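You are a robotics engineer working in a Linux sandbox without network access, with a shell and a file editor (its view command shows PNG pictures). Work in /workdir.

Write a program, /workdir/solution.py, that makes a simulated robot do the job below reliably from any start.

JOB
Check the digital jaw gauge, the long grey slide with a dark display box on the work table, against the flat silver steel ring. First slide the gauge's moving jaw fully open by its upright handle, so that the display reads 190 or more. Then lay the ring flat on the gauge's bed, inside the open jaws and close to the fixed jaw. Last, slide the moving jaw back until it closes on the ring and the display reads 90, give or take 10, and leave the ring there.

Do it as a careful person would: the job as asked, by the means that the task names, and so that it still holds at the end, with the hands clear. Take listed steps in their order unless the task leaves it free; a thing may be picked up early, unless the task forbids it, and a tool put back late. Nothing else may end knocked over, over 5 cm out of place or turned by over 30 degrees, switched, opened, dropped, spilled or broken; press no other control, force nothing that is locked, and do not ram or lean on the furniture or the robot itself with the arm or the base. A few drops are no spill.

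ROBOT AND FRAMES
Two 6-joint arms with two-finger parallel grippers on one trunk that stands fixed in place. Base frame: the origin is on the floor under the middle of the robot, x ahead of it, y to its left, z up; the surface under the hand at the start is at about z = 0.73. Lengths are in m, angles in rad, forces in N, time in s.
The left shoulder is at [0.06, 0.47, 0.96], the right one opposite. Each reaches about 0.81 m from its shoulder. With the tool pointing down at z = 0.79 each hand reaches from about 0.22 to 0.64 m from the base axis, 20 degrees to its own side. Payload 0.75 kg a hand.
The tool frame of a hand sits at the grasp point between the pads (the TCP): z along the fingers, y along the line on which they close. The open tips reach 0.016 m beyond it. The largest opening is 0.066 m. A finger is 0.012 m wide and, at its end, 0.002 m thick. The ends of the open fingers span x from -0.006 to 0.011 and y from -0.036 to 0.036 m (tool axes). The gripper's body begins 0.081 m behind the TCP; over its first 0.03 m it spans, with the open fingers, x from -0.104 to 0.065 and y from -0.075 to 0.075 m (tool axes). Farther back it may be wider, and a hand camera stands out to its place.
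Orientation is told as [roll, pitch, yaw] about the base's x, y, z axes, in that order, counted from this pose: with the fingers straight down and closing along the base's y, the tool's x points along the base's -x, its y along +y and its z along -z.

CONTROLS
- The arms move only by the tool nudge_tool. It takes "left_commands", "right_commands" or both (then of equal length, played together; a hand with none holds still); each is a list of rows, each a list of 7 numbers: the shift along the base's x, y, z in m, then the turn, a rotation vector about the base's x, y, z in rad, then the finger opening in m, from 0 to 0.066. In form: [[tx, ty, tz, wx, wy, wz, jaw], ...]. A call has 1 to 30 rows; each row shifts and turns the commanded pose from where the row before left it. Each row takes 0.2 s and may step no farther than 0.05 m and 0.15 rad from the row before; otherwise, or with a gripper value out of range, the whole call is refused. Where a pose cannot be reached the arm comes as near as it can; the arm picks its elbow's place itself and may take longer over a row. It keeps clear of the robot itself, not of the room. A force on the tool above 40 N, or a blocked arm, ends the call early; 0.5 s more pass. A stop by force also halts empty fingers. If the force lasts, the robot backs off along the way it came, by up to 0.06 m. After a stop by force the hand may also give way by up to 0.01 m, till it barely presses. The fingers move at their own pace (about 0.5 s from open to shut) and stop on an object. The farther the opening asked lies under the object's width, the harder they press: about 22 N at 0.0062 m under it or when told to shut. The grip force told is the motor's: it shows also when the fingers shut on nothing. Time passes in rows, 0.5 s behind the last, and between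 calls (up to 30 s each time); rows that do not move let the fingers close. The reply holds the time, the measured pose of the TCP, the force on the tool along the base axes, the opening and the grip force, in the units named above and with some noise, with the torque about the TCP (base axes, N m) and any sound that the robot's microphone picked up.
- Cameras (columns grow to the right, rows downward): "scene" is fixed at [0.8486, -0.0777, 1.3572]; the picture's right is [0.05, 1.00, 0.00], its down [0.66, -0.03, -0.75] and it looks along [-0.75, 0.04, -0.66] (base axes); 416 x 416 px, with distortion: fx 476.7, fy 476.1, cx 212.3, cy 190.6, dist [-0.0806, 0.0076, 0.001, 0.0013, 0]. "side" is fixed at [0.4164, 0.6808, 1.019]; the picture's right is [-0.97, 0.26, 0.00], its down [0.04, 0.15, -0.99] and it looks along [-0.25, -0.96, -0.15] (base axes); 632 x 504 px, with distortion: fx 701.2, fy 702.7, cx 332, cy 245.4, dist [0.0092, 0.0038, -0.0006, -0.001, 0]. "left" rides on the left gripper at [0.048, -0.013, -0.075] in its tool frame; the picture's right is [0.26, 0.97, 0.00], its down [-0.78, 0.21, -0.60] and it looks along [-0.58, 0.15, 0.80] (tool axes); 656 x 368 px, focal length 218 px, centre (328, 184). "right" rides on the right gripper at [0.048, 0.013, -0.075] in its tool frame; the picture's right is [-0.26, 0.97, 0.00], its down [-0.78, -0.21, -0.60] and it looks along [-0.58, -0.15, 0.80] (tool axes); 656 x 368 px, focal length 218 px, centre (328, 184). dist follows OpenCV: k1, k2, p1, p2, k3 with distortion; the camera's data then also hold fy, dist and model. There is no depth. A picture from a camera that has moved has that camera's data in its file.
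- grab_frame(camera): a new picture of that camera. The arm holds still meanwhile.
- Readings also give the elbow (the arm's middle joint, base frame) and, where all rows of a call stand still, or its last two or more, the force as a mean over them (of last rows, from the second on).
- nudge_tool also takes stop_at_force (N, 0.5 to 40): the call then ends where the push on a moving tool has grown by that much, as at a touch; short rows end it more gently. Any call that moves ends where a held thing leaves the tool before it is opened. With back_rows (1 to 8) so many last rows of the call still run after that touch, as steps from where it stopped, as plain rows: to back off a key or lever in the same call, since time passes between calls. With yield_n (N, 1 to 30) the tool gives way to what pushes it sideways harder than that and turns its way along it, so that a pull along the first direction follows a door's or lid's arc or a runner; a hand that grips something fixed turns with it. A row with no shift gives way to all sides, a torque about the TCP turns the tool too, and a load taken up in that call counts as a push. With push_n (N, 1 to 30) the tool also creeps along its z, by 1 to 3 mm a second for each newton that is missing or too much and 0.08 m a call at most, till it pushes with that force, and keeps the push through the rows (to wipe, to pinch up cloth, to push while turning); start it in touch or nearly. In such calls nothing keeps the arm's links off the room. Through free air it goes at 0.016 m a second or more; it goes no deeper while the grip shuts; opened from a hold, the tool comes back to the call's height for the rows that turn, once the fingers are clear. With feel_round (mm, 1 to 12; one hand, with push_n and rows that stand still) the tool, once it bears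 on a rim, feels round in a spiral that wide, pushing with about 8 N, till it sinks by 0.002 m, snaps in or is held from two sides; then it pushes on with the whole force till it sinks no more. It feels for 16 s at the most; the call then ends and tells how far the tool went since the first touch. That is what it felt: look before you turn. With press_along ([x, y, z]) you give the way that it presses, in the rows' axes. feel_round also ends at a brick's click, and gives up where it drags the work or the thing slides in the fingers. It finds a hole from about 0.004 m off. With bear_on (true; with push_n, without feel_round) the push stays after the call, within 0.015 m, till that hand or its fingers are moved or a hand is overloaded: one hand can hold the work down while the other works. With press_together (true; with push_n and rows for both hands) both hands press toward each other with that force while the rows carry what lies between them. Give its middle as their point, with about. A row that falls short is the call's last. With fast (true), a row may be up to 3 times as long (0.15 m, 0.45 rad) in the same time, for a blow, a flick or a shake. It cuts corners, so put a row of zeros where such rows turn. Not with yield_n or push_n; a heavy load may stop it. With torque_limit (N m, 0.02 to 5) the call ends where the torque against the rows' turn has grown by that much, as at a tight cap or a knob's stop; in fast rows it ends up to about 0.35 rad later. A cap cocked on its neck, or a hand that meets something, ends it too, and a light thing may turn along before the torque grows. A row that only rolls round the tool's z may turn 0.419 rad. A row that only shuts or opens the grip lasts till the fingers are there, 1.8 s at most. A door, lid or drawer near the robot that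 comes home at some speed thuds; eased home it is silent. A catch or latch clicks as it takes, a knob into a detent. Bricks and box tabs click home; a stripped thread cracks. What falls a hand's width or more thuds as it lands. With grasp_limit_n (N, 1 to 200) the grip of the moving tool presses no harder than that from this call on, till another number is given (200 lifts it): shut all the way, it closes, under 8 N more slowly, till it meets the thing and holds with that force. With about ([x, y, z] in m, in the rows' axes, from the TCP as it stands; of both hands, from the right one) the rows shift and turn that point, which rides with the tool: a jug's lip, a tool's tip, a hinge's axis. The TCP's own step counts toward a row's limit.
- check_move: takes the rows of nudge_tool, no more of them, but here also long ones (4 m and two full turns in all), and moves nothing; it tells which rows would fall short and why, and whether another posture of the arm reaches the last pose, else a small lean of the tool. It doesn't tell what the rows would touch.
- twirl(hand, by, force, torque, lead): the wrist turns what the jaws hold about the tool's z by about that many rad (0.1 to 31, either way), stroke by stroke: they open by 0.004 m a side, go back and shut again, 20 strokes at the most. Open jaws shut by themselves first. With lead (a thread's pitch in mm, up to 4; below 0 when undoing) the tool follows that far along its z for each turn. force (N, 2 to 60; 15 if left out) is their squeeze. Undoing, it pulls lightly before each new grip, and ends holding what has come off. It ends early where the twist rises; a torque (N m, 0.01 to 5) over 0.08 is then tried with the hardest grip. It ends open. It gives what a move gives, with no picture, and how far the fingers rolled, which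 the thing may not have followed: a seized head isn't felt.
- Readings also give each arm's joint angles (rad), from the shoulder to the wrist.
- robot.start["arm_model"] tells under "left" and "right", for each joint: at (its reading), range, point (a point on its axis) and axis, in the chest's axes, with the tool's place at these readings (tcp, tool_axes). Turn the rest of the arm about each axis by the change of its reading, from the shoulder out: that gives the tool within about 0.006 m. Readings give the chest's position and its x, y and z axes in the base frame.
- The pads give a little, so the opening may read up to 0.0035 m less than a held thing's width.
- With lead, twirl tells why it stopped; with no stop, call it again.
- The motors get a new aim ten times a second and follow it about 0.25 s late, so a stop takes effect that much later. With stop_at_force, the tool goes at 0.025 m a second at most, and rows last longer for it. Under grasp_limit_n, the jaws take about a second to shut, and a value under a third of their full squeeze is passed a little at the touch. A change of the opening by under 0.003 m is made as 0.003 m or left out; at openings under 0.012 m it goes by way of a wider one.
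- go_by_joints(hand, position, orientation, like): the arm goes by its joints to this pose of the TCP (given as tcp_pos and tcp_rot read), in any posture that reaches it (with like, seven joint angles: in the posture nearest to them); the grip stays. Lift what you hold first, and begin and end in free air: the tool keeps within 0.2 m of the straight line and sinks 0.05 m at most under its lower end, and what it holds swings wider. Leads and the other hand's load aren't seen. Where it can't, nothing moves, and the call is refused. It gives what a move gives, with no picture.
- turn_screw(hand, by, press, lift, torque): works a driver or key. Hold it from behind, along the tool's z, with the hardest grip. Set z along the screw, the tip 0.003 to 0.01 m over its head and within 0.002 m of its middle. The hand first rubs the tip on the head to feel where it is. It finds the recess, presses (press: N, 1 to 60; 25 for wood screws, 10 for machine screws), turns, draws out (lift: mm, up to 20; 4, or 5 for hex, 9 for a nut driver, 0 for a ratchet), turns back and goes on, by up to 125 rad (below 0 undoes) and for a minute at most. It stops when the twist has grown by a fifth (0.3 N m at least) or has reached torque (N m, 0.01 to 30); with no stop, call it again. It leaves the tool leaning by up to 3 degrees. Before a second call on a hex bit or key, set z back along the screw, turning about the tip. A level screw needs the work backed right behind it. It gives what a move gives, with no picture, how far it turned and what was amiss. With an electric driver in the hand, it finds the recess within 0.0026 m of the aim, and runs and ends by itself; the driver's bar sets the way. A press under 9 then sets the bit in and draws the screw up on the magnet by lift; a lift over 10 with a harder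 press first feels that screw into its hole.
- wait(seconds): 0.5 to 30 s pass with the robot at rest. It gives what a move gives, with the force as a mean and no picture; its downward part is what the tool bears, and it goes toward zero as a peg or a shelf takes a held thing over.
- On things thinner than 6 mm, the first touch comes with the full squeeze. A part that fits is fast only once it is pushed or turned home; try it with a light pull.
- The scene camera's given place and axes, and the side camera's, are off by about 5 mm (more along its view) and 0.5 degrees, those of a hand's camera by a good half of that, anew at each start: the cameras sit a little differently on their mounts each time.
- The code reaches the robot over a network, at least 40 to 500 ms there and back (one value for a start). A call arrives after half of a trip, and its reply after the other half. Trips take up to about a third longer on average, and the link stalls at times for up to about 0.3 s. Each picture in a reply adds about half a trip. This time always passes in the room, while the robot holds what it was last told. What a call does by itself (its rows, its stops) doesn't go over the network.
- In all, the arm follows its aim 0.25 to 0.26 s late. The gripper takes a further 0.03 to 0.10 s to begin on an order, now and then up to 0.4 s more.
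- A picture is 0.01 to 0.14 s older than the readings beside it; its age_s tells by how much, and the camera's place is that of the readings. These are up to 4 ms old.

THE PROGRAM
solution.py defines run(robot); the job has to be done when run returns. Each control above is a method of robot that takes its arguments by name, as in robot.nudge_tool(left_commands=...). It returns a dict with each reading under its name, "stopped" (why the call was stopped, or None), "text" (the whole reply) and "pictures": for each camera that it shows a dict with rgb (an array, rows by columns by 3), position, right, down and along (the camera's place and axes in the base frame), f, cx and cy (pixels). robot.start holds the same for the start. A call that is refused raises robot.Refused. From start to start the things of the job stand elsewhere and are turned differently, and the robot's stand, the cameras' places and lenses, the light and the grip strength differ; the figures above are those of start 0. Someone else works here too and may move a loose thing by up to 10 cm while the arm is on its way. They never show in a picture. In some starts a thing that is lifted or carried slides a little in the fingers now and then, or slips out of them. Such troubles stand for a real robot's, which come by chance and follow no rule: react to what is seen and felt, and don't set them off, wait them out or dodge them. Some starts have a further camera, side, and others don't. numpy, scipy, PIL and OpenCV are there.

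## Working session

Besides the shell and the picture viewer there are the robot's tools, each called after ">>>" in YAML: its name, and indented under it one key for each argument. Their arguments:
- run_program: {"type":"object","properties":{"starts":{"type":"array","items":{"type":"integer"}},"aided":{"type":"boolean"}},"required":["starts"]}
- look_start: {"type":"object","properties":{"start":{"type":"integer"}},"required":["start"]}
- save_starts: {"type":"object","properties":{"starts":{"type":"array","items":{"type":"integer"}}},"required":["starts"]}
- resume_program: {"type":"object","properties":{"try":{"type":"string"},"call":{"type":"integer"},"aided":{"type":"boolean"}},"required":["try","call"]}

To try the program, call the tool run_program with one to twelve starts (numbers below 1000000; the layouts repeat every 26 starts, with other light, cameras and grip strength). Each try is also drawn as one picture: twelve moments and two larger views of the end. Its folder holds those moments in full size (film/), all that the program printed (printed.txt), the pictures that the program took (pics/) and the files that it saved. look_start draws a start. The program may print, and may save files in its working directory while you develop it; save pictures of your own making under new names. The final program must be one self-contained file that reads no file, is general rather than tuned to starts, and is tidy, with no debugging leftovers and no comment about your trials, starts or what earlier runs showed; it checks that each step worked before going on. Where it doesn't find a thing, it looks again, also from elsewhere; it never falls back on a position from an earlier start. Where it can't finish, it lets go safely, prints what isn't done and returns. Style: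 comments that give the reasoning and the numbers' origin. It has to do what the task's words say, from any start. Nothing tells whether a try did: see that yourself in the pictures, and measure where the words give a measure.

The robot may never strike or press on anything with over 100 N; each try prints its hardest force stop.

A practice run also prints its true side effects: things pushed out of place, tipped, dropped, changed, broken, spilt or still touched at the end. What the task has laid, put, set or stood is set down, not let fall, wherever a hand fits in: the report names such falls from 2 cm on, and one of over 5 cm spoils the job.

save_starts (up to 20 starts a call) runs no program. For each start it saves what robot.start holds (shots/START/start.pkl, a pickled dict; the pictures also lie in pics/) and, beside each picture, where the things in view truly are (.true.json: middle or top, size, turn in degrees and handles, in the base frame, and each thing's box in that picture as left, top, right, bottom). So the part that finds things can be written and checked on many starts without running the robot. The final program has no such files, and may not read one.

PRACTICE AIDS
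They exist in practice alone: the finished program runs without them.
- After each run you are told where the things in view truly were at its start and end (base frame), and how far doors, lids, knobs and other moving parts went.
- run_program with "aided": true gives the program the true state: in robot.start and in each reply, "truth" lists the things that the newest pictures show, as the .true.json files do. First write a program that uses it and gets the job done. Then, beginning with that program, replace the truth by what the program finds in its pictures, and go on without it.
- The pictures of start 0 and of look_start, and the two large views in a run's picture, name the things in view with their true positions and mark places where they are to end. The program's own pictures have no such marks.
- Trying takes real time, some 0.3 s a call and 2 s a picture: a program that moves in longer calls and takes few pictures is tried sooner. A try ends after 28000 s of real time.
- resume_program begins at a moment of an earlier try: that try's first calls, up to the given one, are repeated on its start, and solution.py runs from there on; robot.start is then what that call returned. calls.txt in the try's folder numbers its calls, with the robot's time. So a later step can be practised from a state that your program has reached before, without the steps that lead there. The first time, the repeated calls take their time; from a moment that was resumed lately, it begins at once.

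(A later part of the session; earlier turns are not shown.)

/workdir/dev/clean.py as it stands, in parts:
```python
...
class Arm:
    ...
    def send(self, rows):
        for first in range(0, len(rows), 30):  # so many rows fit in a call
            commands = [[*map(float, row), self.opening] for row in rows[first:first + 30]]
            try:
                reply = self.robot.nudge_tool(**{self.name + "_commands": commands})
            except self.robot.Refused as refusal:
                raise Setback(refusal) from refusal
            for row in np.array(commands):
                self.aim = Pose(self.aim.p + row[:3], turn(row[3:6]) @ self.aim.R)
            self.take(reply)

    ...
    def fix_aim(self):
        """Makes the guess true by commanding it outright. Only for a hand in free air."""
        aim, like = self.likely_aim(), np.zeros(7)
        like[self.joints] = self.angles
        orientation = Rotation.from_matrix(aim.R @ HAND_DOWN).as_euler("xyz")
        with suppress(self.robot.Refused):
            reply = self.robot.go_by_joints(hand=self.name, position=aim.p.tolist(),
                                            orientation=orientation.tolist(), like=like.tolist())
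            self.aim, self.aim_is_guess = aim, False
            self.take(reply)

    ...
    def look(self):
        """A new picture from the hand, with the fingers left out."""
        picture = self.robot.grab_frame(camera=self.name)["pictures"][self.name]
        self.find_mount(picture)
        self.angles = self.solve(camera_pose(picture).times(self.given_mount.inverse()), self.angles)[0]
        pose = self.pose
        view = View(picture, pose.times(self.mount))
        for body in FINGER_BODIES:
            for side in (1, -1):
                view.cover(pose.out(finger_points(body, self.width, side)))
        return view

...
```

>>> run_program:
  starts: [206,207,208,209,210,211,212,213,214,215,216,217]

```text
start 206: the program ran to its end; ended at 209 s after 144 calls; force stops 0; side effects: none; picture: runs/036_start206/film.png
truly, at the start (base frame, m): sliding gauge jaw middle [0.449, -0.098, 0.782], slid to 0.19 (shut 0.0, open 0.2); ring gauge middle [0.27, 0.062, 0.739], turned 180.0 degrees; jaw gauge bed top [0.441, -0.067, 0.752], turned 103.0 degrees; aluminium blank middle [0.294, -0.268, 0.801], turned 90.0 degrees; nylon blank middle [0.317, -0.363, 0.801], turned 90.0 degrees; blank tray middle [0.364, -0.352, 0.745], turned 103.0 degrees; digital kitchen scale middle [0.325, 0.296, 0.739], turned 103.0 degrees; brass slug middle [0.616, -0.067, 0.75], turned 90.0 degrees; stepped pin middle [0.529, 0.303, 0.792], turned 90.0 degrees; steel v-block middle [0.607, -0.336, 0.758], turned 107.0 degrees; aluminium blank middle [0.339, -0.459, 0.801], turned 90.0 degrees; digital kitchen scale tare button middle [0.396, 0.369, 0.749], slid to -0.0 (shut 0.0, open 0.002); aluminium blank middle [0.611, 0.086, 0.793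], turned 90.0 degrees; steel slug middle [0.702, -0.17, 0.755], turned 90.0 degrees; stepped pin middle [0.62, 0.221, 0.792], turned 90.0 degrees; chip brush middle [0.128, 0.393, 0.738], turned -177.0 degrees
truly, at the end (base frame, m): sliding gauge jaw middle [0.43, -0.021, 0.782], slid to 0.1102 (shut 0.0, open 0.2); ring gauge middle [0.448, -0.076, 0.761], turned -163.0 degrees; jaw gauge bed top [0.441, -0.067, 0.752], turned 103.0 degrees; aluminium blank middle [0.339, -0.459, 0.801], turned 90.0 degrees; nylon blank middle [0.317, -0.363, 0.801], turned 90.0 degrees; aluminium blank middle [0.294, -0.268, 0.801], turned 90.0 degrees; blank tray middle [0.364, -0.352, 0.745], turned 103.0 degrees; green parts bin middle [0.416, -0.617, 0.765], turned 105.0 degrees; rubber stamp middle [0.402, 0.54, 0.769], turned 103.0 degrees; digital kitchen scale tare button middle [0.396, 0.369, 0.749], slid to -0.0 (shut 0.0, open 0.002); digital kitchen scale middle [0.325, 0.296, 0.739], turned 103.0 degrees; chip brush middle [0.128, 0.393, 0.738], turned -177.0 degrees; stepped pin middle [0.529, 0.303, 0.792], turned 90.0 degrees; steel v-block middle [0.607, -0.336, 0.758], turned 107.0 degrees
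truly, parts that move: sliding gauge jaw slides from 0 (shut) to 200 (open) mm: 190 at the start, -0 to 190.2 on the way, 110.2 at the end; digital kitchen scale tare button slides from 0 (shut) to 2 (open) mm: -0 at the start, -0 to -0 on the way, -0 at the end
Done: the jaw is closed on the ring, at a gap of 90 mm.

start 207: the program ran to its end; ended at 155 s after 107 calls; force stops 0; side effects: none; picture: runs/036_start207/film.png
truly, at the start (base frame, m): sliding gauge jaw middle [0.499, -0.198, 0.782], slid to 0.19 (shut 0.0, open 0.2); ring gauge middle [0.268, -0.159, 0.739], turned -90.0 degrees; jaw gauge bed top [0.491, -0.167, 0.752], turned 103.0 degrees; aluminium blank middle [0.344, -0.368, 0.801], turned 90.0 degrees; nylon blank middle [0.367, -0.463, 0.801], turned 90.0 degrees; digital kitchen scale middle [0.375, 0.196, 0.739], turned 103.0 degrees; blank tray middle [0.414, -0.452, 0.745], turned 103.0 degrees; aluminium blank middle [0.389, -0.559, 0.801], turned 90.0 degrees; digital kitchen scale tare button middle [0.446, 0.269, 0.749], slid to -0.0 (shut 0.0, open 0.002); stepped pin middle [0.579, 0.203, 0.792], turned 90.0 degrees; steel v-block middle [0.657, -0.436, 0.758], turned 107.0 degrees; aluminium blank middle [0.661, -0.014, 0.793], turned 90.0 degrees; stepped pin middle [0.67, 0.121, 0.792], turned 90.0 degrees; chip brush middle [0.178, 0.293, 0.738], turned -177.0 degrees; brass slug middle [0.666, -0.167, 0.75], turned 90.0 degrees; steel slug middle [0.752, -0.27, 0.755], turned 90.0 degrees
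truly, at the end (base frame, m): sliding gauge jaw middle [0.48, -0.12, 0.782], slid to 0.1099 (shut 0.0, open 0.2); ring gauge middle [0.495, -0.177, 0.761], turned -77.0 degrees; jaw gauge bed top [0.491, -0.167, 0.752], turned 103.0 degrees; nylon blank middle [0.367, -0.463, 0.801], turned 90.0 degrees; aluminium blank middle [0.344, -0.368, 0.801], turned 90.0 degrees; aluminium blank middle [0.389, -0.559, 0.801], turned 90.0 degrees; blank tray middle [0.414, -0.452, 0.745], turned 103.0 degrees; rubber stamp middle [0.452, 0.44, 0.769], turned 103.0 degrees; ink pad middle [0.391, 0.569, 0.738], turned 103.0 degrees; chip brush middle [0.178, 0.293, 0.738], turned -177.0 degrees; digital kitchen scale tare button middle [0.446, 0.269, 0.749], slid to -0.0 (shut 0.0, open 0.002); green parts bin middle [0.466, -0.717, 0.765], turned 105.0 degrees; digital kitchen scale middle [0.375, 0.196, 0.739], turned 103.0 degrees; marker pen middle [0.603, 0.496, 0.739], turned 163.0 degrees
truly, parts that move: sliding gauge jaw slides from 0 (shut) to 200 (open) mm: 190 at the start, -0 to 190.3 on the way, 109.9 at the end; digital kitchen scale tare button slides from 0 (shut) to 2 (open) mm: -0 at the start, -0 to -0 on the way, -0 at the end; small spray bottle trigger turns from 0 (shut) to 20 (open) degrees: -0 at the start, -0 to -0 on the way, -0 at the end
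Looking again, since the ring is not where it was
Done: the jaw is closed on the ring, at a gap of 91 mm.

start 208: the program ran to its end; ended at 280 s after 159 calls; force stops 0; side effects: none; picture: runs/036_start208/film.png
truly, at the start (base frame, m): sliding gauge jaw middle [0.449, -0.098, 0.782], slid to 0.19 (shut 0.0, open 0.2); ring gauge middle [0.234, 0.041, 0.739], turned -1.0 degrees; jaw gauge bed top [0.441, -0.067, 0.752], turned 103.0 degrees; aluminium blank middle [0.294, -0.268, 0.801], turned 90.0 degrees; stepped pin middle [0.529, 0.303, 0.792], turned 90.0 degrees; digital kitchen scale middle [0.325, 0.296, 0.739], turned 103.0 degrees; stepped pin middle [0.62, 0.221, 0.792], turned 90.0 degrees; digital kitchen scale tare button middle [0.396, 0.369, 0.749], slid to -0.0 (shut 0.0, open 0.002); nylon blank middle [0.317, -0.363, 0.801], turned 90.0 degrees; aluminium blank middle [0.611, 0.086, 0.793], turned 90.0 degrees; blank tray middle [0.364, -0.352, 0.745], turned 103.0 degrees; brass slug middle [0.616, -0.067, 0.75], turned 90.0 degrees; aluminium blank middle [0.339, -0.459, 0.801], turned 90.0 degrees; steel v-block middle [0.607, -0.336, 0.758], turned 107.0 degrees; small spray bottle trigger middle [0.75, 0.361, 0.91], turned to -0.0 degrees (shut 0.0, open 20.0); steel slug middle [0.702, -0.17, 0.755], turned 90.0 degrees
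truly, at the end (base frame, m): sliding gauge jaw middle [0.431, -0.023, 0.782], slid to 0.1131 (shut 0.0, open 0.2); ring gauge middle [0.449, -0.077, 0.761], turned 88.0 degrees; jaw gauge bed top [0.441, -0.067, 0.752], turned 103.0 degrees; aluminium blank middle [0.339, -0.459, 0.801], turned 90.0 degrees; nylon blank middle [0.317, -0.363, 0.801], turned 90.0 degrees; aluminium blank middle [0.294, -0.268, 0.801], turned 90.0 degrees; digital kitchen scale middle [0.325, 0.296, 0.739], turned 103.0 degrees; blank tray middle [0.364, -0.352, 0.745], turned 103.0 degrees; green parts bin middle [0.416, -0.617, 0.765], turned 105.0 degrees; stepped pin middle [0.529, 0.303, 0.792], turned 90.0 degrees
truly, parts that move: sliding gauge jaw slides from 0 (shut) to 200 (open) mm: 190 at the start, -0 to 190 on the way, 113.1 at the end; digital kitchen scale tare button slides from 0 (shut) to 2 (open) mm: -0 at the start, -0 to -0 on the way, -0 at the end; small spray bottle trigger turns from 0 (shut) to 20 (open) degrees: -0 at the start, -0 to -0 on the way, -0 at the end
Looking again, since the ring is not where it was
Done: the jaw is closed on the ring, at a gap of 87 mm.

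start 209: the program ran to its end; ended at 140 s after 98 calls; force stops 0; side effects: none; picture: runs/036_start209/film.png
truly, at the start (base frame, m): sliding gauge jaw middle [0.549, -0.248, 0.782], slid to 0.19 (shut 0.0, open 0.2); ring gauge middle [0.313, -0.145, 0.739], turned -179.0 degrees; jaw gauge bed top [0.541, -0.217, 0.752], turned 103.0 degrees; aluminium blank middle [0.394, -0.418, 0.801], turned 90.0 degrees; nylon blank middle [0.417, -0.513, 0.801], turned 90.0 degrees; aluminium blank middle [0.439, -0.609, 0.801], turned 90.0 degrees; blank tray middle [0.464, -0.502, 0.745], turned 103.0 degrees; digital kitchen scale middle [0.425, 0.146, 0.739], turned 103.0 degrees; chip brush middle [0.228, 0.243, 0.738], turned -177.0 degrees; digital kitchen scale tare button middle [0.496, 0.219, 0.749], slid to -0.0 (shut 0.0, open 0.002); steel v-block middle [0.707, -0.486, 0.758], turned 107.0 degrees
truly, at the end (base frame, m): sliding gauge jaw middle [0.531, -0.173, 0.782], slid to 0.1121 (shut 0.0, open 0.2); ring gauge middle [0.544, -0.228, 0.761], turned 177.0 degrees; jaw gauge bed top [0.541, -0.217, 0.752], turned 103.0 degrees; aluminium blank middle [0.394, -0.418, 0.801], turned 90.0 degrees; nylon blank middle [0.417, -0.513, 0.801], turned 90.0 degrees; aluminium blank middle [0.439, -0.609, 0.801], turned 90.0 degrees; blank tray middle [0.464, -0.502, 0.745], turned 103.0 degrees; ink pad middle [0.441, 0.519, 0.738], turned 103.0 degrees; chip brush middle [0.228, 0.243, 0.738], turned -177.0 degrees
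truly, parts that move: sliding gauge jaw slides from 0 (shut) to 200 (open) mm: 190 at the start, -0 to 190.3 on the way, 112.1 at the end; digital kitchen scale tare button slides from 0 (shut) to 2 (open) mm: -0 at the start, -0 to -0 on the way, -0 at the end; small spray bottle trigger turns from 0 (shut) to 20 (open) degrees: -0 at the start, -0 to -0 on the way, -0 at the end
Done: the jaw is closed on the ring, at a gap of 88 mm.

start 210: the program ran to its end; ended at 175 s after 112 calls; force stops 0; side effects: none; picture: runs/036_start210/film.png
truly, at the start (base frame, m): sliding gauge jaw middle [0.499, -0.148, 0.782], slid to 0.19 (shut 0.0, open 0.2); ring gauge middle [0.304, -0.074, 0.739], turned -179.0 degrees; jaw gauge bed top [0.491, -0.117, 0.752], turned 103.0 degrees; aluminium blank middle [0.344, -0.318, 0.801], turned 90.0 degrees; digital kitchen scale middle [0.375, 0.246, 0.739], turned 103.0 degrees; nylon blank middle [0.367, -0.413, 0.801], turned 90.0 degrees; stepped pin middle [0.579, 0.253, 0.792], turned 90.0 degrees; digital kitchen scale tare button middle [0.446, 0.319, 0.749], slid to -0.0 (shut 0.0, open 0.002); aluminium blank middle [0.661, 0.036, 0.793], turned 90.0 degrees; blank tray middle [0.415, -0.402, 0.745], turned 103.0 degrees; stepped pin middle [0.67, 0.172, 0.792], turned 90.0 degrees; chip brush middle [0.178, 0.344, 0.738], turned -177.0 degrees; aluminium blank middle [0.389, -0.509, 0.801], turned 90.0 degrees
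truly, at the end (base frame, m): sliding gauge jaw middle [0.48, -0.071, 0.782], slid to 0.1104 (shut 0.0, open 0.2); ring gauge middle [0.495, -0.127, 0.761], turned 109.0 degrees; jaw gauge bed top [0.491, -0.117, 0.752], turned 103.0 degrees; nylon blank middle [0.367, -0.413, 0.801], turned 90.0 degrees; aluminium blank middle [0.389, -0.509, 0.801], turned 90.0 degrees; aluminium blank middle [0.344, -0.318, 0.801], turned 90.0 degrees; blank tray middle [0.415, -0.402, 0.745], turned 103.0 degrees; rubber stamp middle [0.451, 0.49, 0.769], turned 103.0 degrees; chip brush middle [0.178, 0.344, 0.738], turned -177.0 degrees; ink pad middle [0.39, 0.62, 0.738], turned 103.0 degrees; digital kitchen scale tare button middle [0.446, 0.319, 0.749], slid to -0.0 (shut 0.0, open 0.002); green parts bin middle [0.467, -0.667, 0.765], turned 105.0 degrees; digital kitchen scale middle [0.375, 0.246, 0.739], turned 103.0 degrees
truly, parts that move: sliding gauge jaw slides from 0 (shut) to 200 (open) mm: 190 at the start, -0 to 190 on the way, 110.4 at the end; digital kitchen scale tare button slides from 0 (shut) to 2 (open) mm: -0 at the start, -0 to -0 on the way, -0 at the end; small spray bottle trigger turns from 0 (shut) to 20 (open) degrees: -0 at the start, -0 to -0 on the way, -0 at the end
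Done: the jaw is closed on the ring, at a gap of 90 mm.

start 211: the program ran to its end; ended at 170 s after 91 calls; force stops 0; side effects: none; picture: runs/036_start211/film.png
truly, at the start (base frame, m): sliding gauge jaw middle [0.499, -0.148, 0.782], slid to 0.19 (shut 0.0, open 0.2); ring gauge middle [0.274, -0.126, 0.739], turned -89.0 degrees; jaw gauge bed top [0.491, -0.117, 0.752], turned 103.0 degrees; aluminium blank middle [0.344, -0.318, 0.801], turned 90.0 degrees; nylon blank middle [0.367, -0.413, 0.801], turned 90.0 degrees; blank tray middle [0.414, -0.402, 0.745], turned 103.0 degrees; aluminium blank middle [0.389, -0.509, 0.801], turned 90.0 degrees; steel v-block middle [0.657, -0.386, 0.758], turned 107.0 degrees; digital kitchen scale middle [0.375, 0.246, 0.739], turned 103.0 degrees; brass slug middle [0.666, -0.117, 0.75], turned 90.0 degrees; steel slug middle [0.752, -0.22, 0.755], turned 90.0 degrees; aluminium blank middle [0.661, 0.036, 0.793], turned 90.0 degrees; digital kitchen scale tare button middle [0.446, 0.319, 0.749], slid to -0.0 (shut 0.0, open 0.002)
truly, at the end (base frame, m): sliding gauge jaw middle [0.481, -0.072, 0.782], slid to 0.1113 (shut 0.0, open 0.2); ring gauge middle [0.495, -0.127, 0.761], turned -67.0 degrees; jaw gauge bed top [0.491, -0.117, 0.752], turned 103.0 degrees; nylon blank middle [0.367, -0.413, 0.801], turned 90.0 degrees; aluminium blank middle [0.389, -0.509, 0.801], turned 90.0 degrees; aluminium blank middle [0.344, -0.318, 0.801], turned 90.0 degrees; blank tray middle [0.414, -0.402, 0.745], turned 103.0 degrees; rubber stamp middle [0.452, 0.49, 0.769], turned 103.0 degrees; chip brush middle [0.178, 0.343, 0.738], turned -177.0 degrees; ink pad middle [0.391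, 0.619, 0.738], turned 103.0 degrees; digital kitchen scale tare button middle [0.446, 0.319, 0.749], slid to -0.0 (shut 0.0, open 0.002); digital kitchen scale middle [0.375, 0.246, 0.739], turned 103.0 degrees; green parts bin middle [0.466, -0.667, 0.765], turned 105.0 degrees
truly, parts that move: sliding gauge jaw slides from 0 (shut) to 200 (open) mm: 190 at the start, -0 to 190 on the way, 111.3 at the end; digital kitchen scale tare button slides from 0 (shut) to 2 (open) mm: -0 at the start, -0 to -0 on the way, -0 at the end; small spray bottle trigger turns from 0 (shut) to 20 (open) degrees: -0 at the start, -0 to -0 on the way, -0 at the end
Done: the jaw is closed on the ring, at a gap of 89 mm.

start 212: the program ran to its end; ended at 169 s after 93 calls; force stops 0; side effects: none; picture: runs/036_start212/film.png
truly, at the start (base frame, m): sliding gauge jaw middle [0.549, -0.248, 0.782], slid to 0.19 (shut 0.0, open 0.2); ring gauge middle [0.299, -0.12, 0.739], turned 90.0 degrees; jaw gauge bed top [0.541, -0.217, 0.752], turned 103.0 degrees; aluminium blank middle [0.394, -0.418, 0.801], turned 90.0 degrees; nylon blank middle [0.417, -0.513, 0.801], turned 90.0 degrees; blank tray middle [0.464, -0.502, 0.745], turned 103.0 degrees; aluminium blank middle [0.439, -0.609, 0.801], turned 90.0 degrees; digital kitchen scale middle [0.425, 0.146, 0.739], turned 103.0 degrees; digital kitchen scale tare button middle [0.496, 0.219, 0.749], slid to -0.0 (shut 0.0, open 0.002); chip brush middle [0.228, 0.243, 0.738], turned -177.0 degrees; steel v-block middle [0.707, -0.486, 0.758], turned 107.0 degrees; stepped pin middle [0.629, 0.153, 0.792], turned 90.0 degrees; brass slug middle [0.716, -0.217, 0.75], turned 90.0 degrees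; stepped pin middle [0.72, 0.071, 0.792], turned 90.0 degrees; aluminium blank middle [0.711, -0.064, 0.793], turned 90.0 degrees; green parts bin middle [0.516, -0.767, 0.765], turned 105.0 degrees
truly, at the end (base frame, m): sliding gauge jaw middle [0.531, -0.173, 0.782], slid to 0.1123 (shut 0.0, open 0.2); ring gauge middle [0.546, -0.227, 0.761], turned 88.0 degrees; jaw gauge bed top [0.541, -0.217, 0.752], turned 103.0 degrees; aluminium blank middle [0.394, -0.418, 0.801], turned 90.0 degrees; nylon blank middle [0.417, -0.513, 0.801], turned 90.0 degrees; aluminium blank middle [0.439, -0.609, 0.801], turned 90.0 degrees; blank tray middle [0.464, -0.502, 0.745], turned 103.0 degrees; ink pad middle [0.441, 0.519, 0.738], turned 103.0 degrees; chip brush middle [0.228, 0.243, 0.738], turned -177.0 degrees; digital kitchen scale tare button middle [0.496, 0.219, 0.749], slid to -0.0 (shut 0.0, open 0.002)
truly, parts that move: sliding gauge jaw slides from 0 (shut) to 200 (open) mm: 190 at the start, -0 to 190.4 on the way, 112.3 at the end; digital kitchen scale tare button slides from 0 (shut) to 2 (open) mm: -0 at the start, -0 to -0 on the way, -0 at the end; small spray bottle trigger turns from 0 (shut) to 20 (open) degrees: -0 at the start, -0 to -0 on the way, -0 at the end
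Done: the jaw is closed on the ring, at a gap of 87 mm.

start 213: the program ran to its end; ended at 196 s after 128 calls; force stops 0; side effects: none; picture: runs/036_start213/film.png
truly, at the start (base frame, m): sliding gauge jaw middle [0.457, 0.318, 0.782], slid to 0.19 (shut 0.0, open 0.2); ring gauge middle [0.221, 0.237, 0.739], turned 46.0 degrees; jaw gauge bed top [0.43, 0.335, 0.752], turned 148.0 degrees; aluminium blank middle [0.468, 0.089, 0.801], turned 135.0 degrees; aluminium blank middle [0.442, 0.563, 0.793], turned 135.0 degrees; stepped pin middle [0.353, 0.666, 0.792], turned 135.0 degrees; nylon blank middle [0.552, 0.038, 0.801], turned 135.0 degrees; stepped pin middle [0.231, 0.659, 0.792], turned 135.0 degrees; brass slug middle [0.554, 0.459, 0.75], turned 135.0 degrees; digital kitchen scale middle [0.091, 0.51, 0.739], turned 148.0 degrees; blank tray middle [0.577, 0.079, 0.745], turned 148.0 degrees; aluminium blank middle [0.635, -0.014, 0.801], turned 135.0 degrees; digital kitchen scale tare button middle [0.09, 0.612, 0.749], slid to -0.0 (shut 0.0, open 0.002); small spray bottle trigger middle [0.346, 0.856, 0.91], turned to -0.0 degrees (shut 0.0, open 20.0); oil can middle [0.531, 0.742, 0.823], turned 135.0 degrees; steel slug middle [0.687, 0.446, 0.755], turned 135.0 degrees
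truly, at the end (base frame, m): sliding gauge jaw middle [0.392, 0.359, 0.782], slid to 0.1131 (shut 0.0, open 0.2); ring gauge middle [0.44, 0.329, 0.761], turned 103.0 degrees; jaw gauge bed top [0.43, 0.335, 0.752], turned 148.0 degrees; aluminium blank middle [0.442, 0.563, 0.793], turned 135.0 degrees; stepped pin middle [0.353, 0.666, 0.792], turned 135.0 degrees; stepped pin middle [0.231, 0.659, 0.792], turned 135.0 degrees; digital kitchen scale middle [0.091, 0.51, 0.739], turned 148.0 degrees; brass slug middle [0.554, 0.459, 0.75], turned 135.0 degrees; digital kitchen scale tare button middle [0.09, 0.612, 0.749], slid to -0.0 (shut 0.0, open 0.002); small spray bottle trigger middle [0.346, 0.856, 0.91], turned to -0.0 degrees (shut 0.0, open 20.0)
truly, parts that move: sliding gauge jaw slides from 0 (shut) to 200 (open) mm: 190 at the start, -0 to 191.1 on the way, 113.1 at the end; digital kitchen scale tare button slides from 0 (shut) to 2 (open) mm: -0 at the start, -0 to -0 on the way, -0 at the end; small spray bottle trigger turns from 0 (shut) to 20 (open) degrees: -0 at the start, -0 to -0 on the way, -0 at the end
Done: the jaw is closed on the ring, at a gap of 87 mm.

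start 214: the program ran to its end; ended at 211 s after 117 calls; force stops 0; side effects: none; picture: runs/036_start214/film.png
truly, at the start (base frame, m): sliding gauge jaw middle [0.449, -0.048, 0.782], slid to 0.19 (shut 0.0, open 0.2); ring gauge middle [0.273, 0.02, 0.739], turned 1.0 degrees; jaw gauge bed top [0.441, -0.017, 0.752], turned 103.0 degrees; aluminium blank middle [0.294, -0.218, 0.801], turned 90.0 degrees; nylon blank middle [0.317, -0.313, 0.801], turned 90.0 degrees; aluminium blank middle [0.611, 0.136, 0.793], turned 90.0 degrees; digital kitchen scale middle [0.325, 0.346, 0.739], turned 103.0 degrees; stepped pin middle [0.529, 0.353, 0.792], turned 90.0 degrees; blank tray middle [0.364, -0.302, 0.745], turned 103.0 degrees; stepped pin middle [0.62, 0.271, 0.792], turned 90.0 degrees; aluminium blank middle [0.339, -0.409, 0.801], turned 90.0 degrees; digital kitchen scale tare button middle [0.396, 0.419, 0.749], slid to -0.0 (shut 0.0, open 0.002); brass slug middle [0.616, -0.017, 0.75], turned 90.0 degrees; steel v-block middle [0.607, -0.286, 0.758], turned 107.0 degrees; chip brush middle [0.128, 0.443, 0.738], turned -177.0 degrees; steel slug middle [0.702, -0.12, 0.755], turned 90.0 degrees
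truly, at the end (base frame, m): sliding gauge jaw middle [0.431, 0.028, 0.782], slid to 0.1113 (shut 0.0, open 0.2); ring gauge middle [0.447, -0.026, 0.761], turned -2.0 degrees; jaw gauge bed top [0.441, -0.017, 0.752], turned 103.0 degrees; aluminium blank middle [0.339, -0.409, 0.801], turned 90.0 degrees; nylon blank middle [0.317, -0.313, 0.801], turned 90.0 degrees; digital kitchen scale middle [0.325, 0.346, 0.739], turned 103.0 degrees; green parts bin middle [0.416, -0.567, 0.765], turned 105.0 degrees; chip brush middle [0.128, 0.443, 0.738], turned -177.0 degrees; aluminium blank middle [0.294, -0.218, 0.801], turned 90.0 degrees; blank tray middle [0.364, -0.302, 0.745], turned 103.0 degrees; stepped pin middle [0.529, 0.353, 0.792], turned 90.0 degrees
truly, parts that move: sliding gauge jaw slides from 0 (shut) to 200 (open) mm: 190 at the start, -0 to 190 on the way, 111.3 at the end; digital kitchen scale tare button slides from 0 (shut) to 2 (open) mm: -0 at the start, -0 to -0 on the way, -0 at the end
Looking again, since the ring is not where it was
Done: the jaw is closed on the ring, at a gap of 88 mm.

start 215: the program ran to its end; ended at 201 s after 121 calls; force stops 1, the hardest at 40 N; side effects: none; picture: runs/036_start215/film.png
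truly, at the start (base frame, m): sliding gauge jaw middle [0.549, -0.148, 0.782], slid to 0.19 (shut 0.0, open 0.2); ring gauge middle [0.276, -0.038, 0.739], turned -180.0 degrees; jaw gauge bed top [0.541, -0.117, 0.752], turned 103.0 degrees; aluminium blank middle [0.394, -0.318, 0.801], turned 90.0 degrees; nylon blank middle [0.417, -0.413, 0.801], turned 90.0 degrees; blank tray middle [0.464, -0.402, 0.745], turned 103.0 degrees; aluminium blank middle [0.439, -0.509, 0.801], turned 90.0 degrees; digital kitchen scale middle [0.425, 0.246, 0.739], turned 103.0 degrees; steel v-block middle [0.707, -0.386, 0.758], turned 107.0 degrees; chip brush middle [0.228, 0.343, 0.738], turned -177.0 degrees; stepped pin middle [0.629, 0.253, 0.792], turned 90.0 degrees; brass slug middle [0.716, -0.117, 0.75], turned 90.0 degrees; aluminium blank middle [0.711, 0.036, 0.793], turned 90.0 degrees
truly, at the end (base frame, m): sliding gauge jaw middle [0.53, -0.07, 0.782], slid to 0.11 (shut 0.0, open 0.2); ring gauge middle [0.544, -0.127, 0.761], turned -168.0 degrees; jaw gauge bed top [0.541, -0.117, 0.752], turned 103.0 degrees; nylon blank middle [0.417, -0.413, 0.801], turned 90.0 degrees; aluminium blank middle [0.439, -0.509, 0.801], turned 90.0 degrees; aluminium blank middle [0.394, -0.318, 0.801], turned 90.0 degrees; chip brush middle [0.228, 0.343, 0.738], turned -177.0 degrees; blank tray middle [0.464, -0.402, 0.745], turned 103.0 degrees; ink pad middle [0.441, 0.619, 0.738], turned 103.0 degrees; digital kitchen scale middle [0.425, 0.246, 0.739], turned 103.0 degrees; green parts bin middle [0.516, -0.667, 0.765], turned 105.0 degrees
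truly, parts that move: sliding gauge jaw slides from 0 (shut) to 200 (open) mm: 190 at the start, -0 to 190 on the way, 110 at the end; small spray bottle trigger turns from 0 (shut) to 20 (open) degrees: -0 at the start, -0 to -0 on the way, -0 at the end; digital kitchen scale tare button slides from 0 (shut) to 2 (open) mm: -0 at the start, -0 to -0 on the way, -0 at the end
Looking again, since stopped in row 5 (right hand): the force on the tool passed its limit at 40 N (the readings are from after the stop); the commanded pose is now the measured one
Done: the jaw is closed on the ring, at a gap of 90 mm.

start 216: the program ran to its end; ended at 185 s after 128 calls; force stops 0; side effects: none; picture: runs/036_start216/film.png
truly, at the start (base frame, m): sliding gauge jaw middle [0.449, -0.048, 0.782], slid to 0.19 (shut 0.0, open 0.2); ring gauge middle [0.267, 0.037, 0.739], turned 90.0 degrees; jaw gauge bed top [0.441, -0.017, 0.752], turned 103.0 degrees; aluminium blank middle [0.294, -0.218, 0.801], turned 90.0 degrees; nylon blank middle [0.317, -0.313, 0.801], turned 90.0 degrees; blank tray middle [0.364, -0.302, 0.745], turned 103.0 degrees; digital kitchen scale middle [0.325, 0.346, 0.739], turned 103.0 degrees; aluminium blank middle [0.339, -0.409, 0.801], turned 90.0 degrees; aluminium blank middle [0.611, 0.136, 0.793], turned 90.0 degrees; stepped pin middle [0.529, 0.353, 0.792], turned 90.0 degrees; digital kitchen scale tare button middle [0.396, 0.419, 0.749], slid to -0.0 (shut 0.0, open 0.002); stepped pin middle [0.62, 0.272, 0.792], turned 90.0 degrees; brass slug middle [0.616, -0.017, 0.75], turned 90.0 degrees; steel v-block middle [0.607, -0.286, 0.758], turned 107.0 degrees; steel slug middle [0.702, -0.12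, 0.755], turned 90.0 degrees
truly, at the end (base frame, m): sliding gauge jaw middle [0.43, 0.03, 0.782], slid to 0.1099 (shut 0.0, open 0.2); ring gauge middle [0.445, -0.026, 0.761], turned 164.0 degrees; jaw gauge bed top [0.441, -0.017, 0.752], turned 103.0 degrees; aluminium blank middle [0.339, -0.409, 0.801], turned 90.0 degrees; nylon blank middle [0.317, -0.313, 0.801], turned 90.0 degrees; digital kitchen scale middle [0.325, 0.346, 0.739], turned 103.0 degrees; green parts bin middle [0.416, -0.567, 0.765], turned 105.0 degrees; aluminium blank middle [0.294, -0.218, 0.801], turned 90.0 degrees; blank tray middle [0.364, -0.302, 0.745], turned 103.0 degrees; stepped pin middle [0.529, 0.353, 0.792], turned 90.0 degrees; marker pen middle [0.553, 0.646, 0.739], turned 163.0 degrees
truly, parts that move: sliding gauge jaw slides from 0 (shut) to 200 (open) mm: 190 at the start, -0 to 191.6 on the way, 109.9 at the end; digital kitchen scale tare button slides from 0 (shut) to 2 (open) mm: -0 at the start, -0 to -0 on the way, -0 at the end; small spray bottle trigger turns from 0 (shut) to 20 (open) degrees: -0 at the start, -0 to -0 on the way, -0 at the end
Done: the jaw is closed on the ring, at a gap of 90 mm.

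start 217: the program ran to its end; ended at 222 s after 147 calls; force stops 0; side effects: none; picture: runs/036_start217/film.png
truly, at the start (base frame, m): sliding gauge jaw middle [0.549, -0.148, 0.782], slid to 0.19 (shut 0.0, open 0.2); ring gauge middle [0.304, -0.012, 0.739], turned 91.0 degrees; jaw gauge bed top [0.541, -0.117, 0.752], turned 103.0 degrees; aluminium blank middle [0.394, -0.318, 0.801], turned 90.0 degrees; nylon blank middle [0.417, -0.413, 0.801], turned 90.0 degrees; blank tray middle [0.464, -0.402, 0.745], turned 103.0 degrees; aluminium blank middle [0.439, -0.509, 0.801], turned 90.0 degrees; digital kitchen scale middle [0.425, 0.246, 0.739], turned 103.0 degrees; steel v-block middle [0.707, -0.386, 0.758], turned 107.0 degrees; digital kitchen scale tare button middle [0.496, 0.319, 0.749], slid to -0.0 (shut 0.0, open 0.002); brass slug middle [0.716, -0.117, 0.75], turned 90.0 degrees; chip brush middle [0.228, 0.343, 0.738], turned -177.0 degrees; stepped pin middle [0.629, 0.253, 0.792], turned 90.0 degrees; aluminium blank middle [0.711, 0.036, 0.793], turned 90.0 degrees; steel slug middle [0.802, -0.22, 0.755], turned 90.0 degrees
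truly, at the end (base frame, m): sliding gauge jaw middle [0.53, -0.071, 0.782], slid to 0.1107 (shut 0.0, open 0.2); ring gauge middle [0.543, -0.127, 0.761], turned 110.0 degrees; jaw gauge bed top [0.541, -0.117, 0.752], turned 103.0 degrees; nylon blank middle [0.417, -0.413, 0.801], turned 90.0 degrees; aluminium blank middle [0.439, -0.509, 0.801], turned 90.0 degrees; aluminium blank middle [0.394, -0.318, 0.801], turned 90.0 degrees; chip brush middle [0.228, 0.343, 0.738], turned -177.0 degrees; blank tray middle [0.464, -0.402, 0.745], turned 103.0 degrees; rubber stamp middle [0.502, 0.49, 0.769], turned 103.0 degrees; ink pad middle [0.441, 0.619, 0.738], turned 103.0 degrees; digital kitchen scale tare button middle [0.496, 0.319, 0.749], slid to -0.0 (shut 0.0, open 0.002); digital kitchen scale middle [0.425, 0.246, 0.739], turned 103.0 degrees; green parts bin middle [0.516, -0.667, 0.765], turned 105.0 degrees
truly, parts that move: sliding gauge jaw slides from 0 (shut) to 200 (open) mm: 190 at the start, 0.2 to 190.8 on the way, 110.7 at the end; digital kitchen scale tare button slides from 0 (shut) to 2 (open) mm: -0 at the start, -0 to -0 on the way, -0 at the end; small spray bottle trigger turns from 0 (shut) to 20 (open) degrees: -0 at the start, -0 to -0 on the way, -0 at the end
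Looking again, since the ring is not where it was
Done: the jaw is closed on the ring, at a gap of 90 mm.
```

```bash
cd /workdir && for r in 035_start196 035_start198 035_start200 035_start201 036_start215; do echo "== $r"; grep -n -B7 go_by_joints runs/$r/calls.txt | awk -F'[:-]' '{print $2}' | tr '\n' ';' | sed 's/nudge_tool/n/g; s/grab_frame/g/g; s/go_by_joints/JOINTS/g'; echo; done; ls runs/036_start215/pics | head -20; ls runs/036_start215/film
```

```text
== 035_start196
1 4.0 s n;2 4.8 s JOINTS;3 7.0 s n;4 7.9 s JOINTS;;22 31.0 s n;23 31.1 s g;24 33.3 s n;25 33.4 s g;26 35.3 s n;27 35.4 s g;28 37.3 s n;29 38.2 s JOINTS;30 39.2 s n;31 40.4 s n;32 42.9 s n;33 44.1 s n;34 48.3 s n;35 49.2 s JOINTS;
== 035_start198
1 3.2 s n;2 4.1 s JOINTS;3 7.4 s n;4 8.2 s JOINTS;;138 201.7 s g;139 203.2 s n;140 204.3 s n;141 205.5 s n;142 207.9 s n;143 209.2 s n;144 213.7 s n;145 214.5 s JOINTS;146 215.3 s JOINTS;
== 035_start200
1 3.5 s n;2 4.4 s JOINTS;3 6.6 s n;4 7.5 s JOINTS;;41 57.7 s n;42 57.9 s g;43 60.1 s n;44 60.2 s g;45 61.6 s n;46 61.8 s g;47 63.7 s n;48 64.6 s JOINTS;49 65.6 s n;50 66.8 s n;51 69.2 s n;52 70.7 s n;53 75.1 s n;54 76.0 s JOINTS;
== 035_start201
1 3.3 s n;2 4.2 s JOINTS;3 7.4 s n;4 8.3 s JOINTS;;84 143.5 s n;85 143.6 s g;86 145.9 s n;87 146.0 s g;88 148.3 s n;89 148.5 s g;90 149.8 s n;91 150.6 s JOINTS;92 151.6 s n;93 152.4 s JOINTS;94 153.4 s n;95 154.7 s n;96 157.7 s n;97 159.2 s n;98 163.6 s n;99 164.4 s JOINTS;
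== 036_start215
1 3.9 s n;2 4.9 s JOINTS;3 7.6 s n;4 8.6 s JOINTS;;20 33.2 s n;21 33.4 s g;22 35.9 s n;23 36.1 s g;24 38.0 s n;25 38.3 s g;26 40.5 s n;27 41.5 s JOINTS;28 42.7 s n;29 44.0 s n;30 46.6 s n;31 48.2 s n;32 52.9 s n;33 53.9 s JOINTS;
000_left.json
000_left.png
000_right.json
000_right.png
000_scene.json
000_scene.png
000_side.json
000_side.png
006_scene.json
006_scene.png
009_right.json
009_right.png
011_right.json
011_right.png
017_right.json
017_right.png
021_right.json
021_right.png
023_right.json
023_right.png
00_0s.png
01_15s.png
02_26s.png
03_44s.png
04_65s.png
05_83s.png
06_97s.png
07_116s.png
08_140s.png
09_162s.png
10_180s.png
11_201s.png
```

View /workdir/runs/036_start215/film.png

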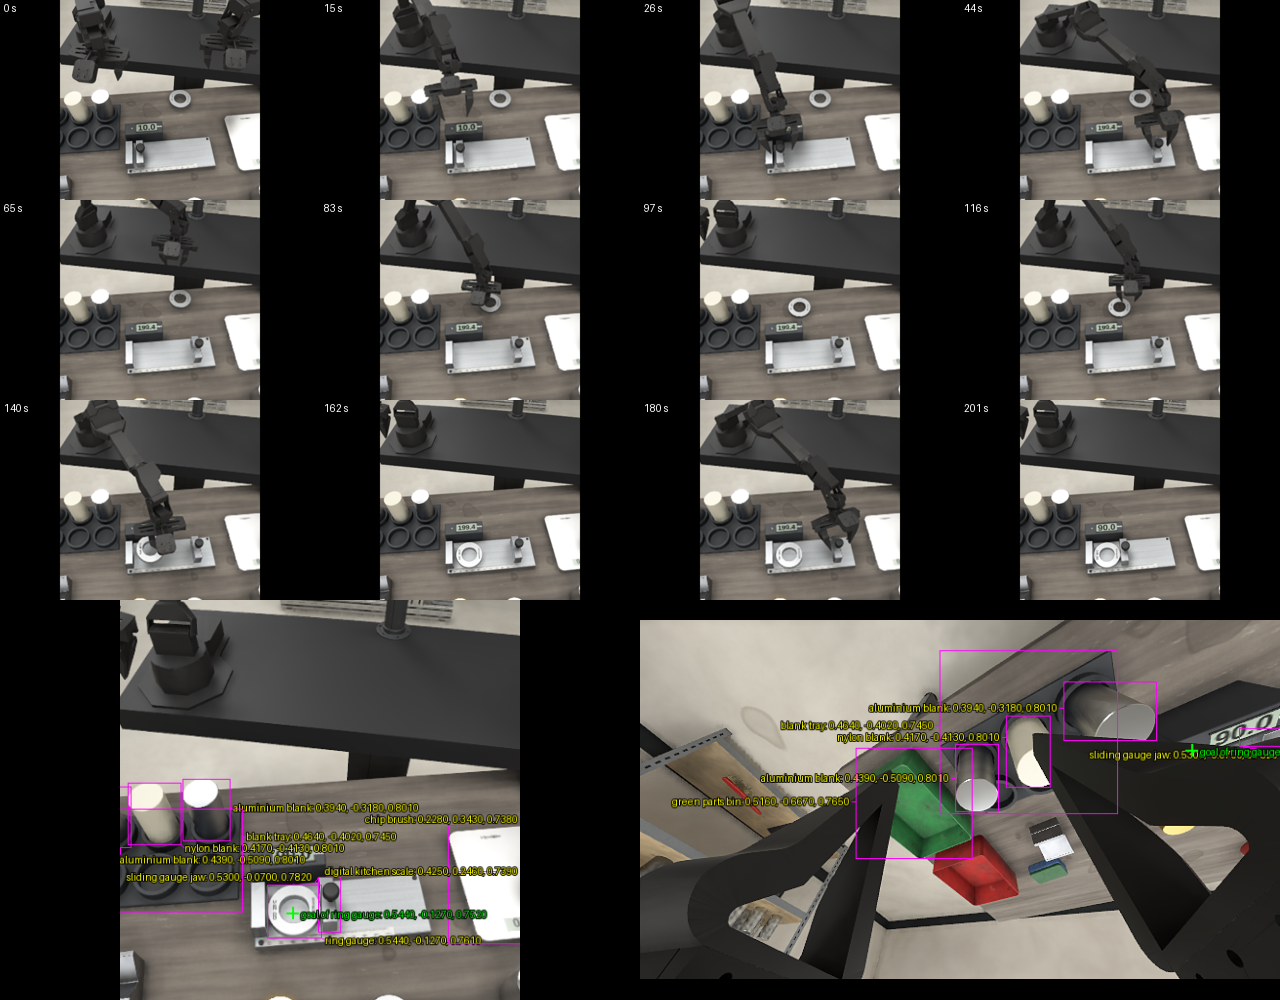

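View /workdir/runs/036_start208/film.png

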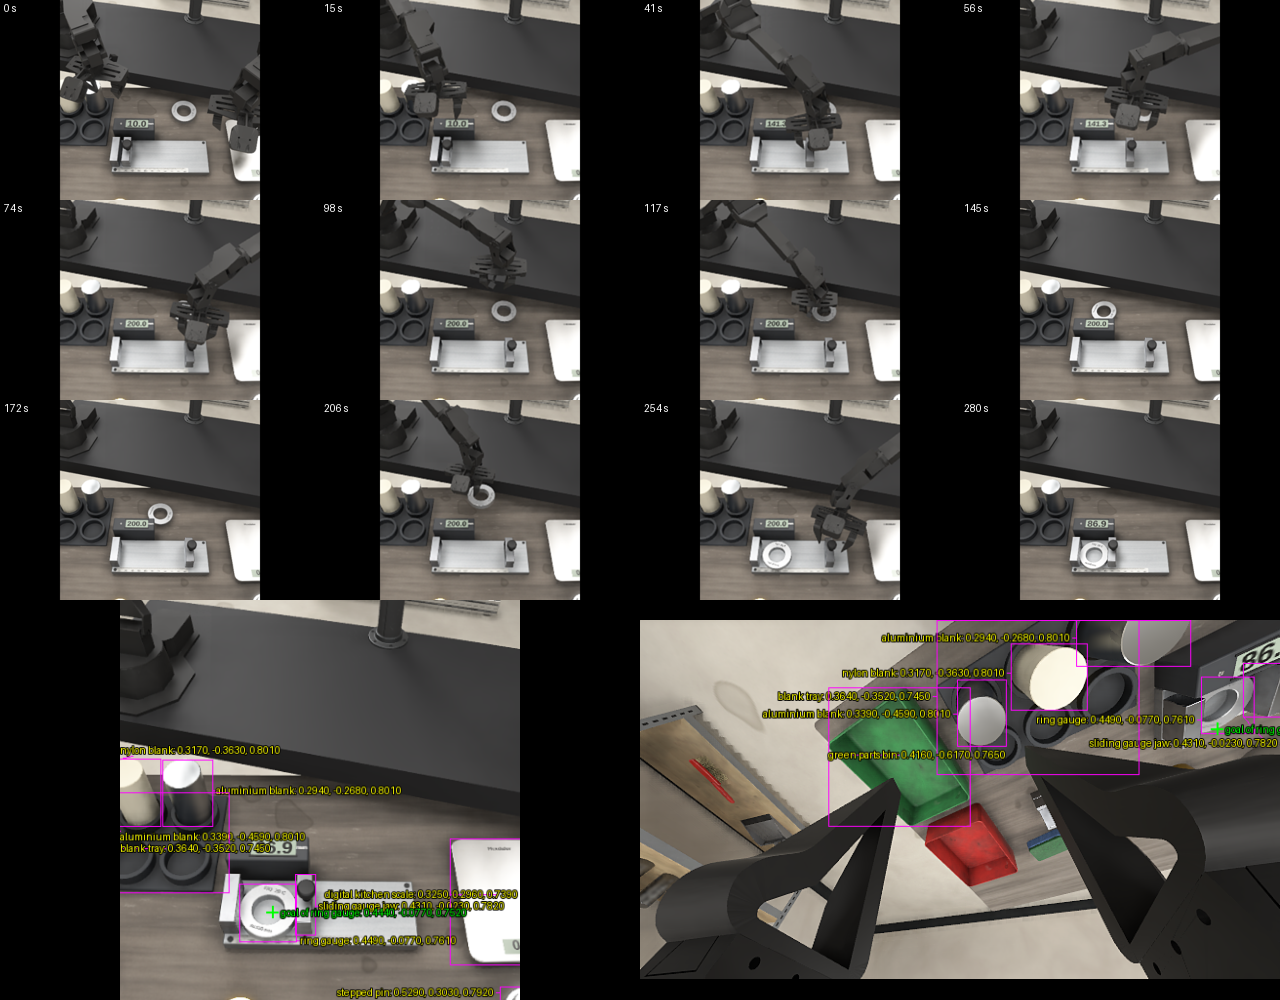

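```bash
cd /workdir && cat dev/build.py && cat dev/resume.py | head -60 && cat runs/036_start215/pics/023_right.json | head -c 900; echo; ls runs/036_start215/pics/*.json | head -30; ls runs/035_start196/pics/*.json | head -24
```

```text
import sys, re
parts=['p1_vision','p2_arm','p3_plan','p4_job']
import os
src=''.join(open(f'/workdir/dev/{p}.py').read() for p in parts if os.path.exists(f'/workdir/dev/{p}.py'))
dev=src+open('/workdir/dev/shim.py').read()
open('/workdir/dev/sol.py','w').write(dev)
clean=''.join(l for l in src.splitlines(True) if not l.rstrip().endswith('# DBG'))
open('/workdir/dev/clean.py','w').write(clean)
if len(sys.argv)>1:
    open('/workdir/solution.py','w').write(clean if sys.argv[1]=='clean' else dev)
print(len(clean.splitlines()),'lines')
"usage: resume.py RUN : solution.py = dev build that takes the arm models from that run's start"
import sys,pickle,base64,zlib
L=pickle.load(open(f'/workdir/runs/{sys.argv[1]}/log.pkl','rb'))
s=dict(L[0][2]); s['pictures']={k:v for k,v in s['pictures'].items() if k in('left','right')}
blob=base64.b64encode(zlib.compress(pickle.dumps(s))).decode()
src=open('/workdir/dev/sol.py').read()+f'''
import base64, zlib
_S0 = pickle.loads(zlib.decompress(base64.b64decode("{blob}")))
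_init = Job.__init__
def _resumed(self, robot):
    now, robot.start = robot.start, _S0
    _init(self, robot)
    for arm in self.arms:
        arm.read(now); arm.aim = arm.forward(arm.angles + DROOP / 2)[0]
Job.__init__ = _resumed
'''
open('/workdir/solution.py','w').write(src)
{"position": [0.4522, -0.1083, 0.8607], "right": [-0.1203, 0.9792, 0.1636], "down": [0.3257, -0.1167, 0.9383], "along": [0.9377, 0.1662, -0.3049], "f": 217.7, "cx": 328.0, "cy": 184.0, "age_s": 0.046}
runs/036_start215/pics/000_left.json
runs/036_start215/pics/000_right.json
runs/036_start215/pics/000_scene.json
runs/036_start215/pics/000_side.json
runs/036_start215/pics/006_scene.json
runs/036_start215/pics/009_right.json
runs/036_start215/pics/011_right.json
runs/036_start215/pics/017_right.json
runs/036_start215/pics/021_right.json
runs/036_start215/pics/023_right.json
runs/036_start215/pics/026_right.json
runs/036_start215/pics/028_right.json
runs/036_start215/pics/030_right.json
runs/036_start215/pics/042_scene.json
runs/036_start215/pics/045_right.json
runs/036_start215/pics/047_right.json
runs/036_start215/pics/050_right.json
runs/036_start215/pics/054_right.json
runs/036_start215/pics/059_right.json
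runs/036_start215/pics/062_right.json
runs/036_start215/pics/064_right.json
runs/036_start215/pics/072_scene.json
runs/036_start215/pics/076_right.json
runs/036_start215/pics/079_right.json
runs/036_start215/pics/082_right.json
runs/036_start215/pics/085_right.json
runs/036_start215/pics/090_right.json
runs/036_start215/pics/092_right.json
runs/036_start215/pics/095_right.json
runs/036_start215/pics/097_right.json
runs/035_start196/pics/000_left.json
runs/035_start196/pics/000_right.json
runs/035_start196/pics/000_scene.json
runs/035_start196/pics/000_side.json
runs/035_start196/pics/006_scene.json
runs/035_start196/pics/009_right.json
runs/035_start196/pics/011_right.json
runs/035_start196/pics/014_right.json
runs/035_start196/pics/019_right.json
runs/035_start196/pics/022_right.json
runs/035_start196/pics/025_right.json
runs/035_start196/pics/027_right.json
runs/035_start196/pics/029_right.json
runs/035_start196/pics/032_right.json
runs/035_start196/pics/043_scene.json
runs/035_start196/pics/046_right.json
runs/035_start196/pics/048_right.json
runs/035_start196/pics/053_right.json
runs/035_start196/pics/058_scene.json
runs/035_start196/pics/062_right.json
runs/035_start196/pics/064_right.json
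runs/035_start196/pics/067_right.json
runs/035_start196/pics/073_right.json
runs/035_start196/pics/077_right.json
```

```bash
cd /workdir && for f in runs/03[0-4]_*/dbg.txt; do n=$(grep -c "passed its limit" $f); if [ "$n" != 0 ]; then echo "== $f $n"; fi; done | tail -20
```

```text
== runs/030_start138/dbg.txt 2
== runs/032_start164/dbg.txt 2
== runs/032_start169/dbg.txt 2
== runs/032_start180/dbg.txt 2
== runs/034_start69/dbg.txt 2
```

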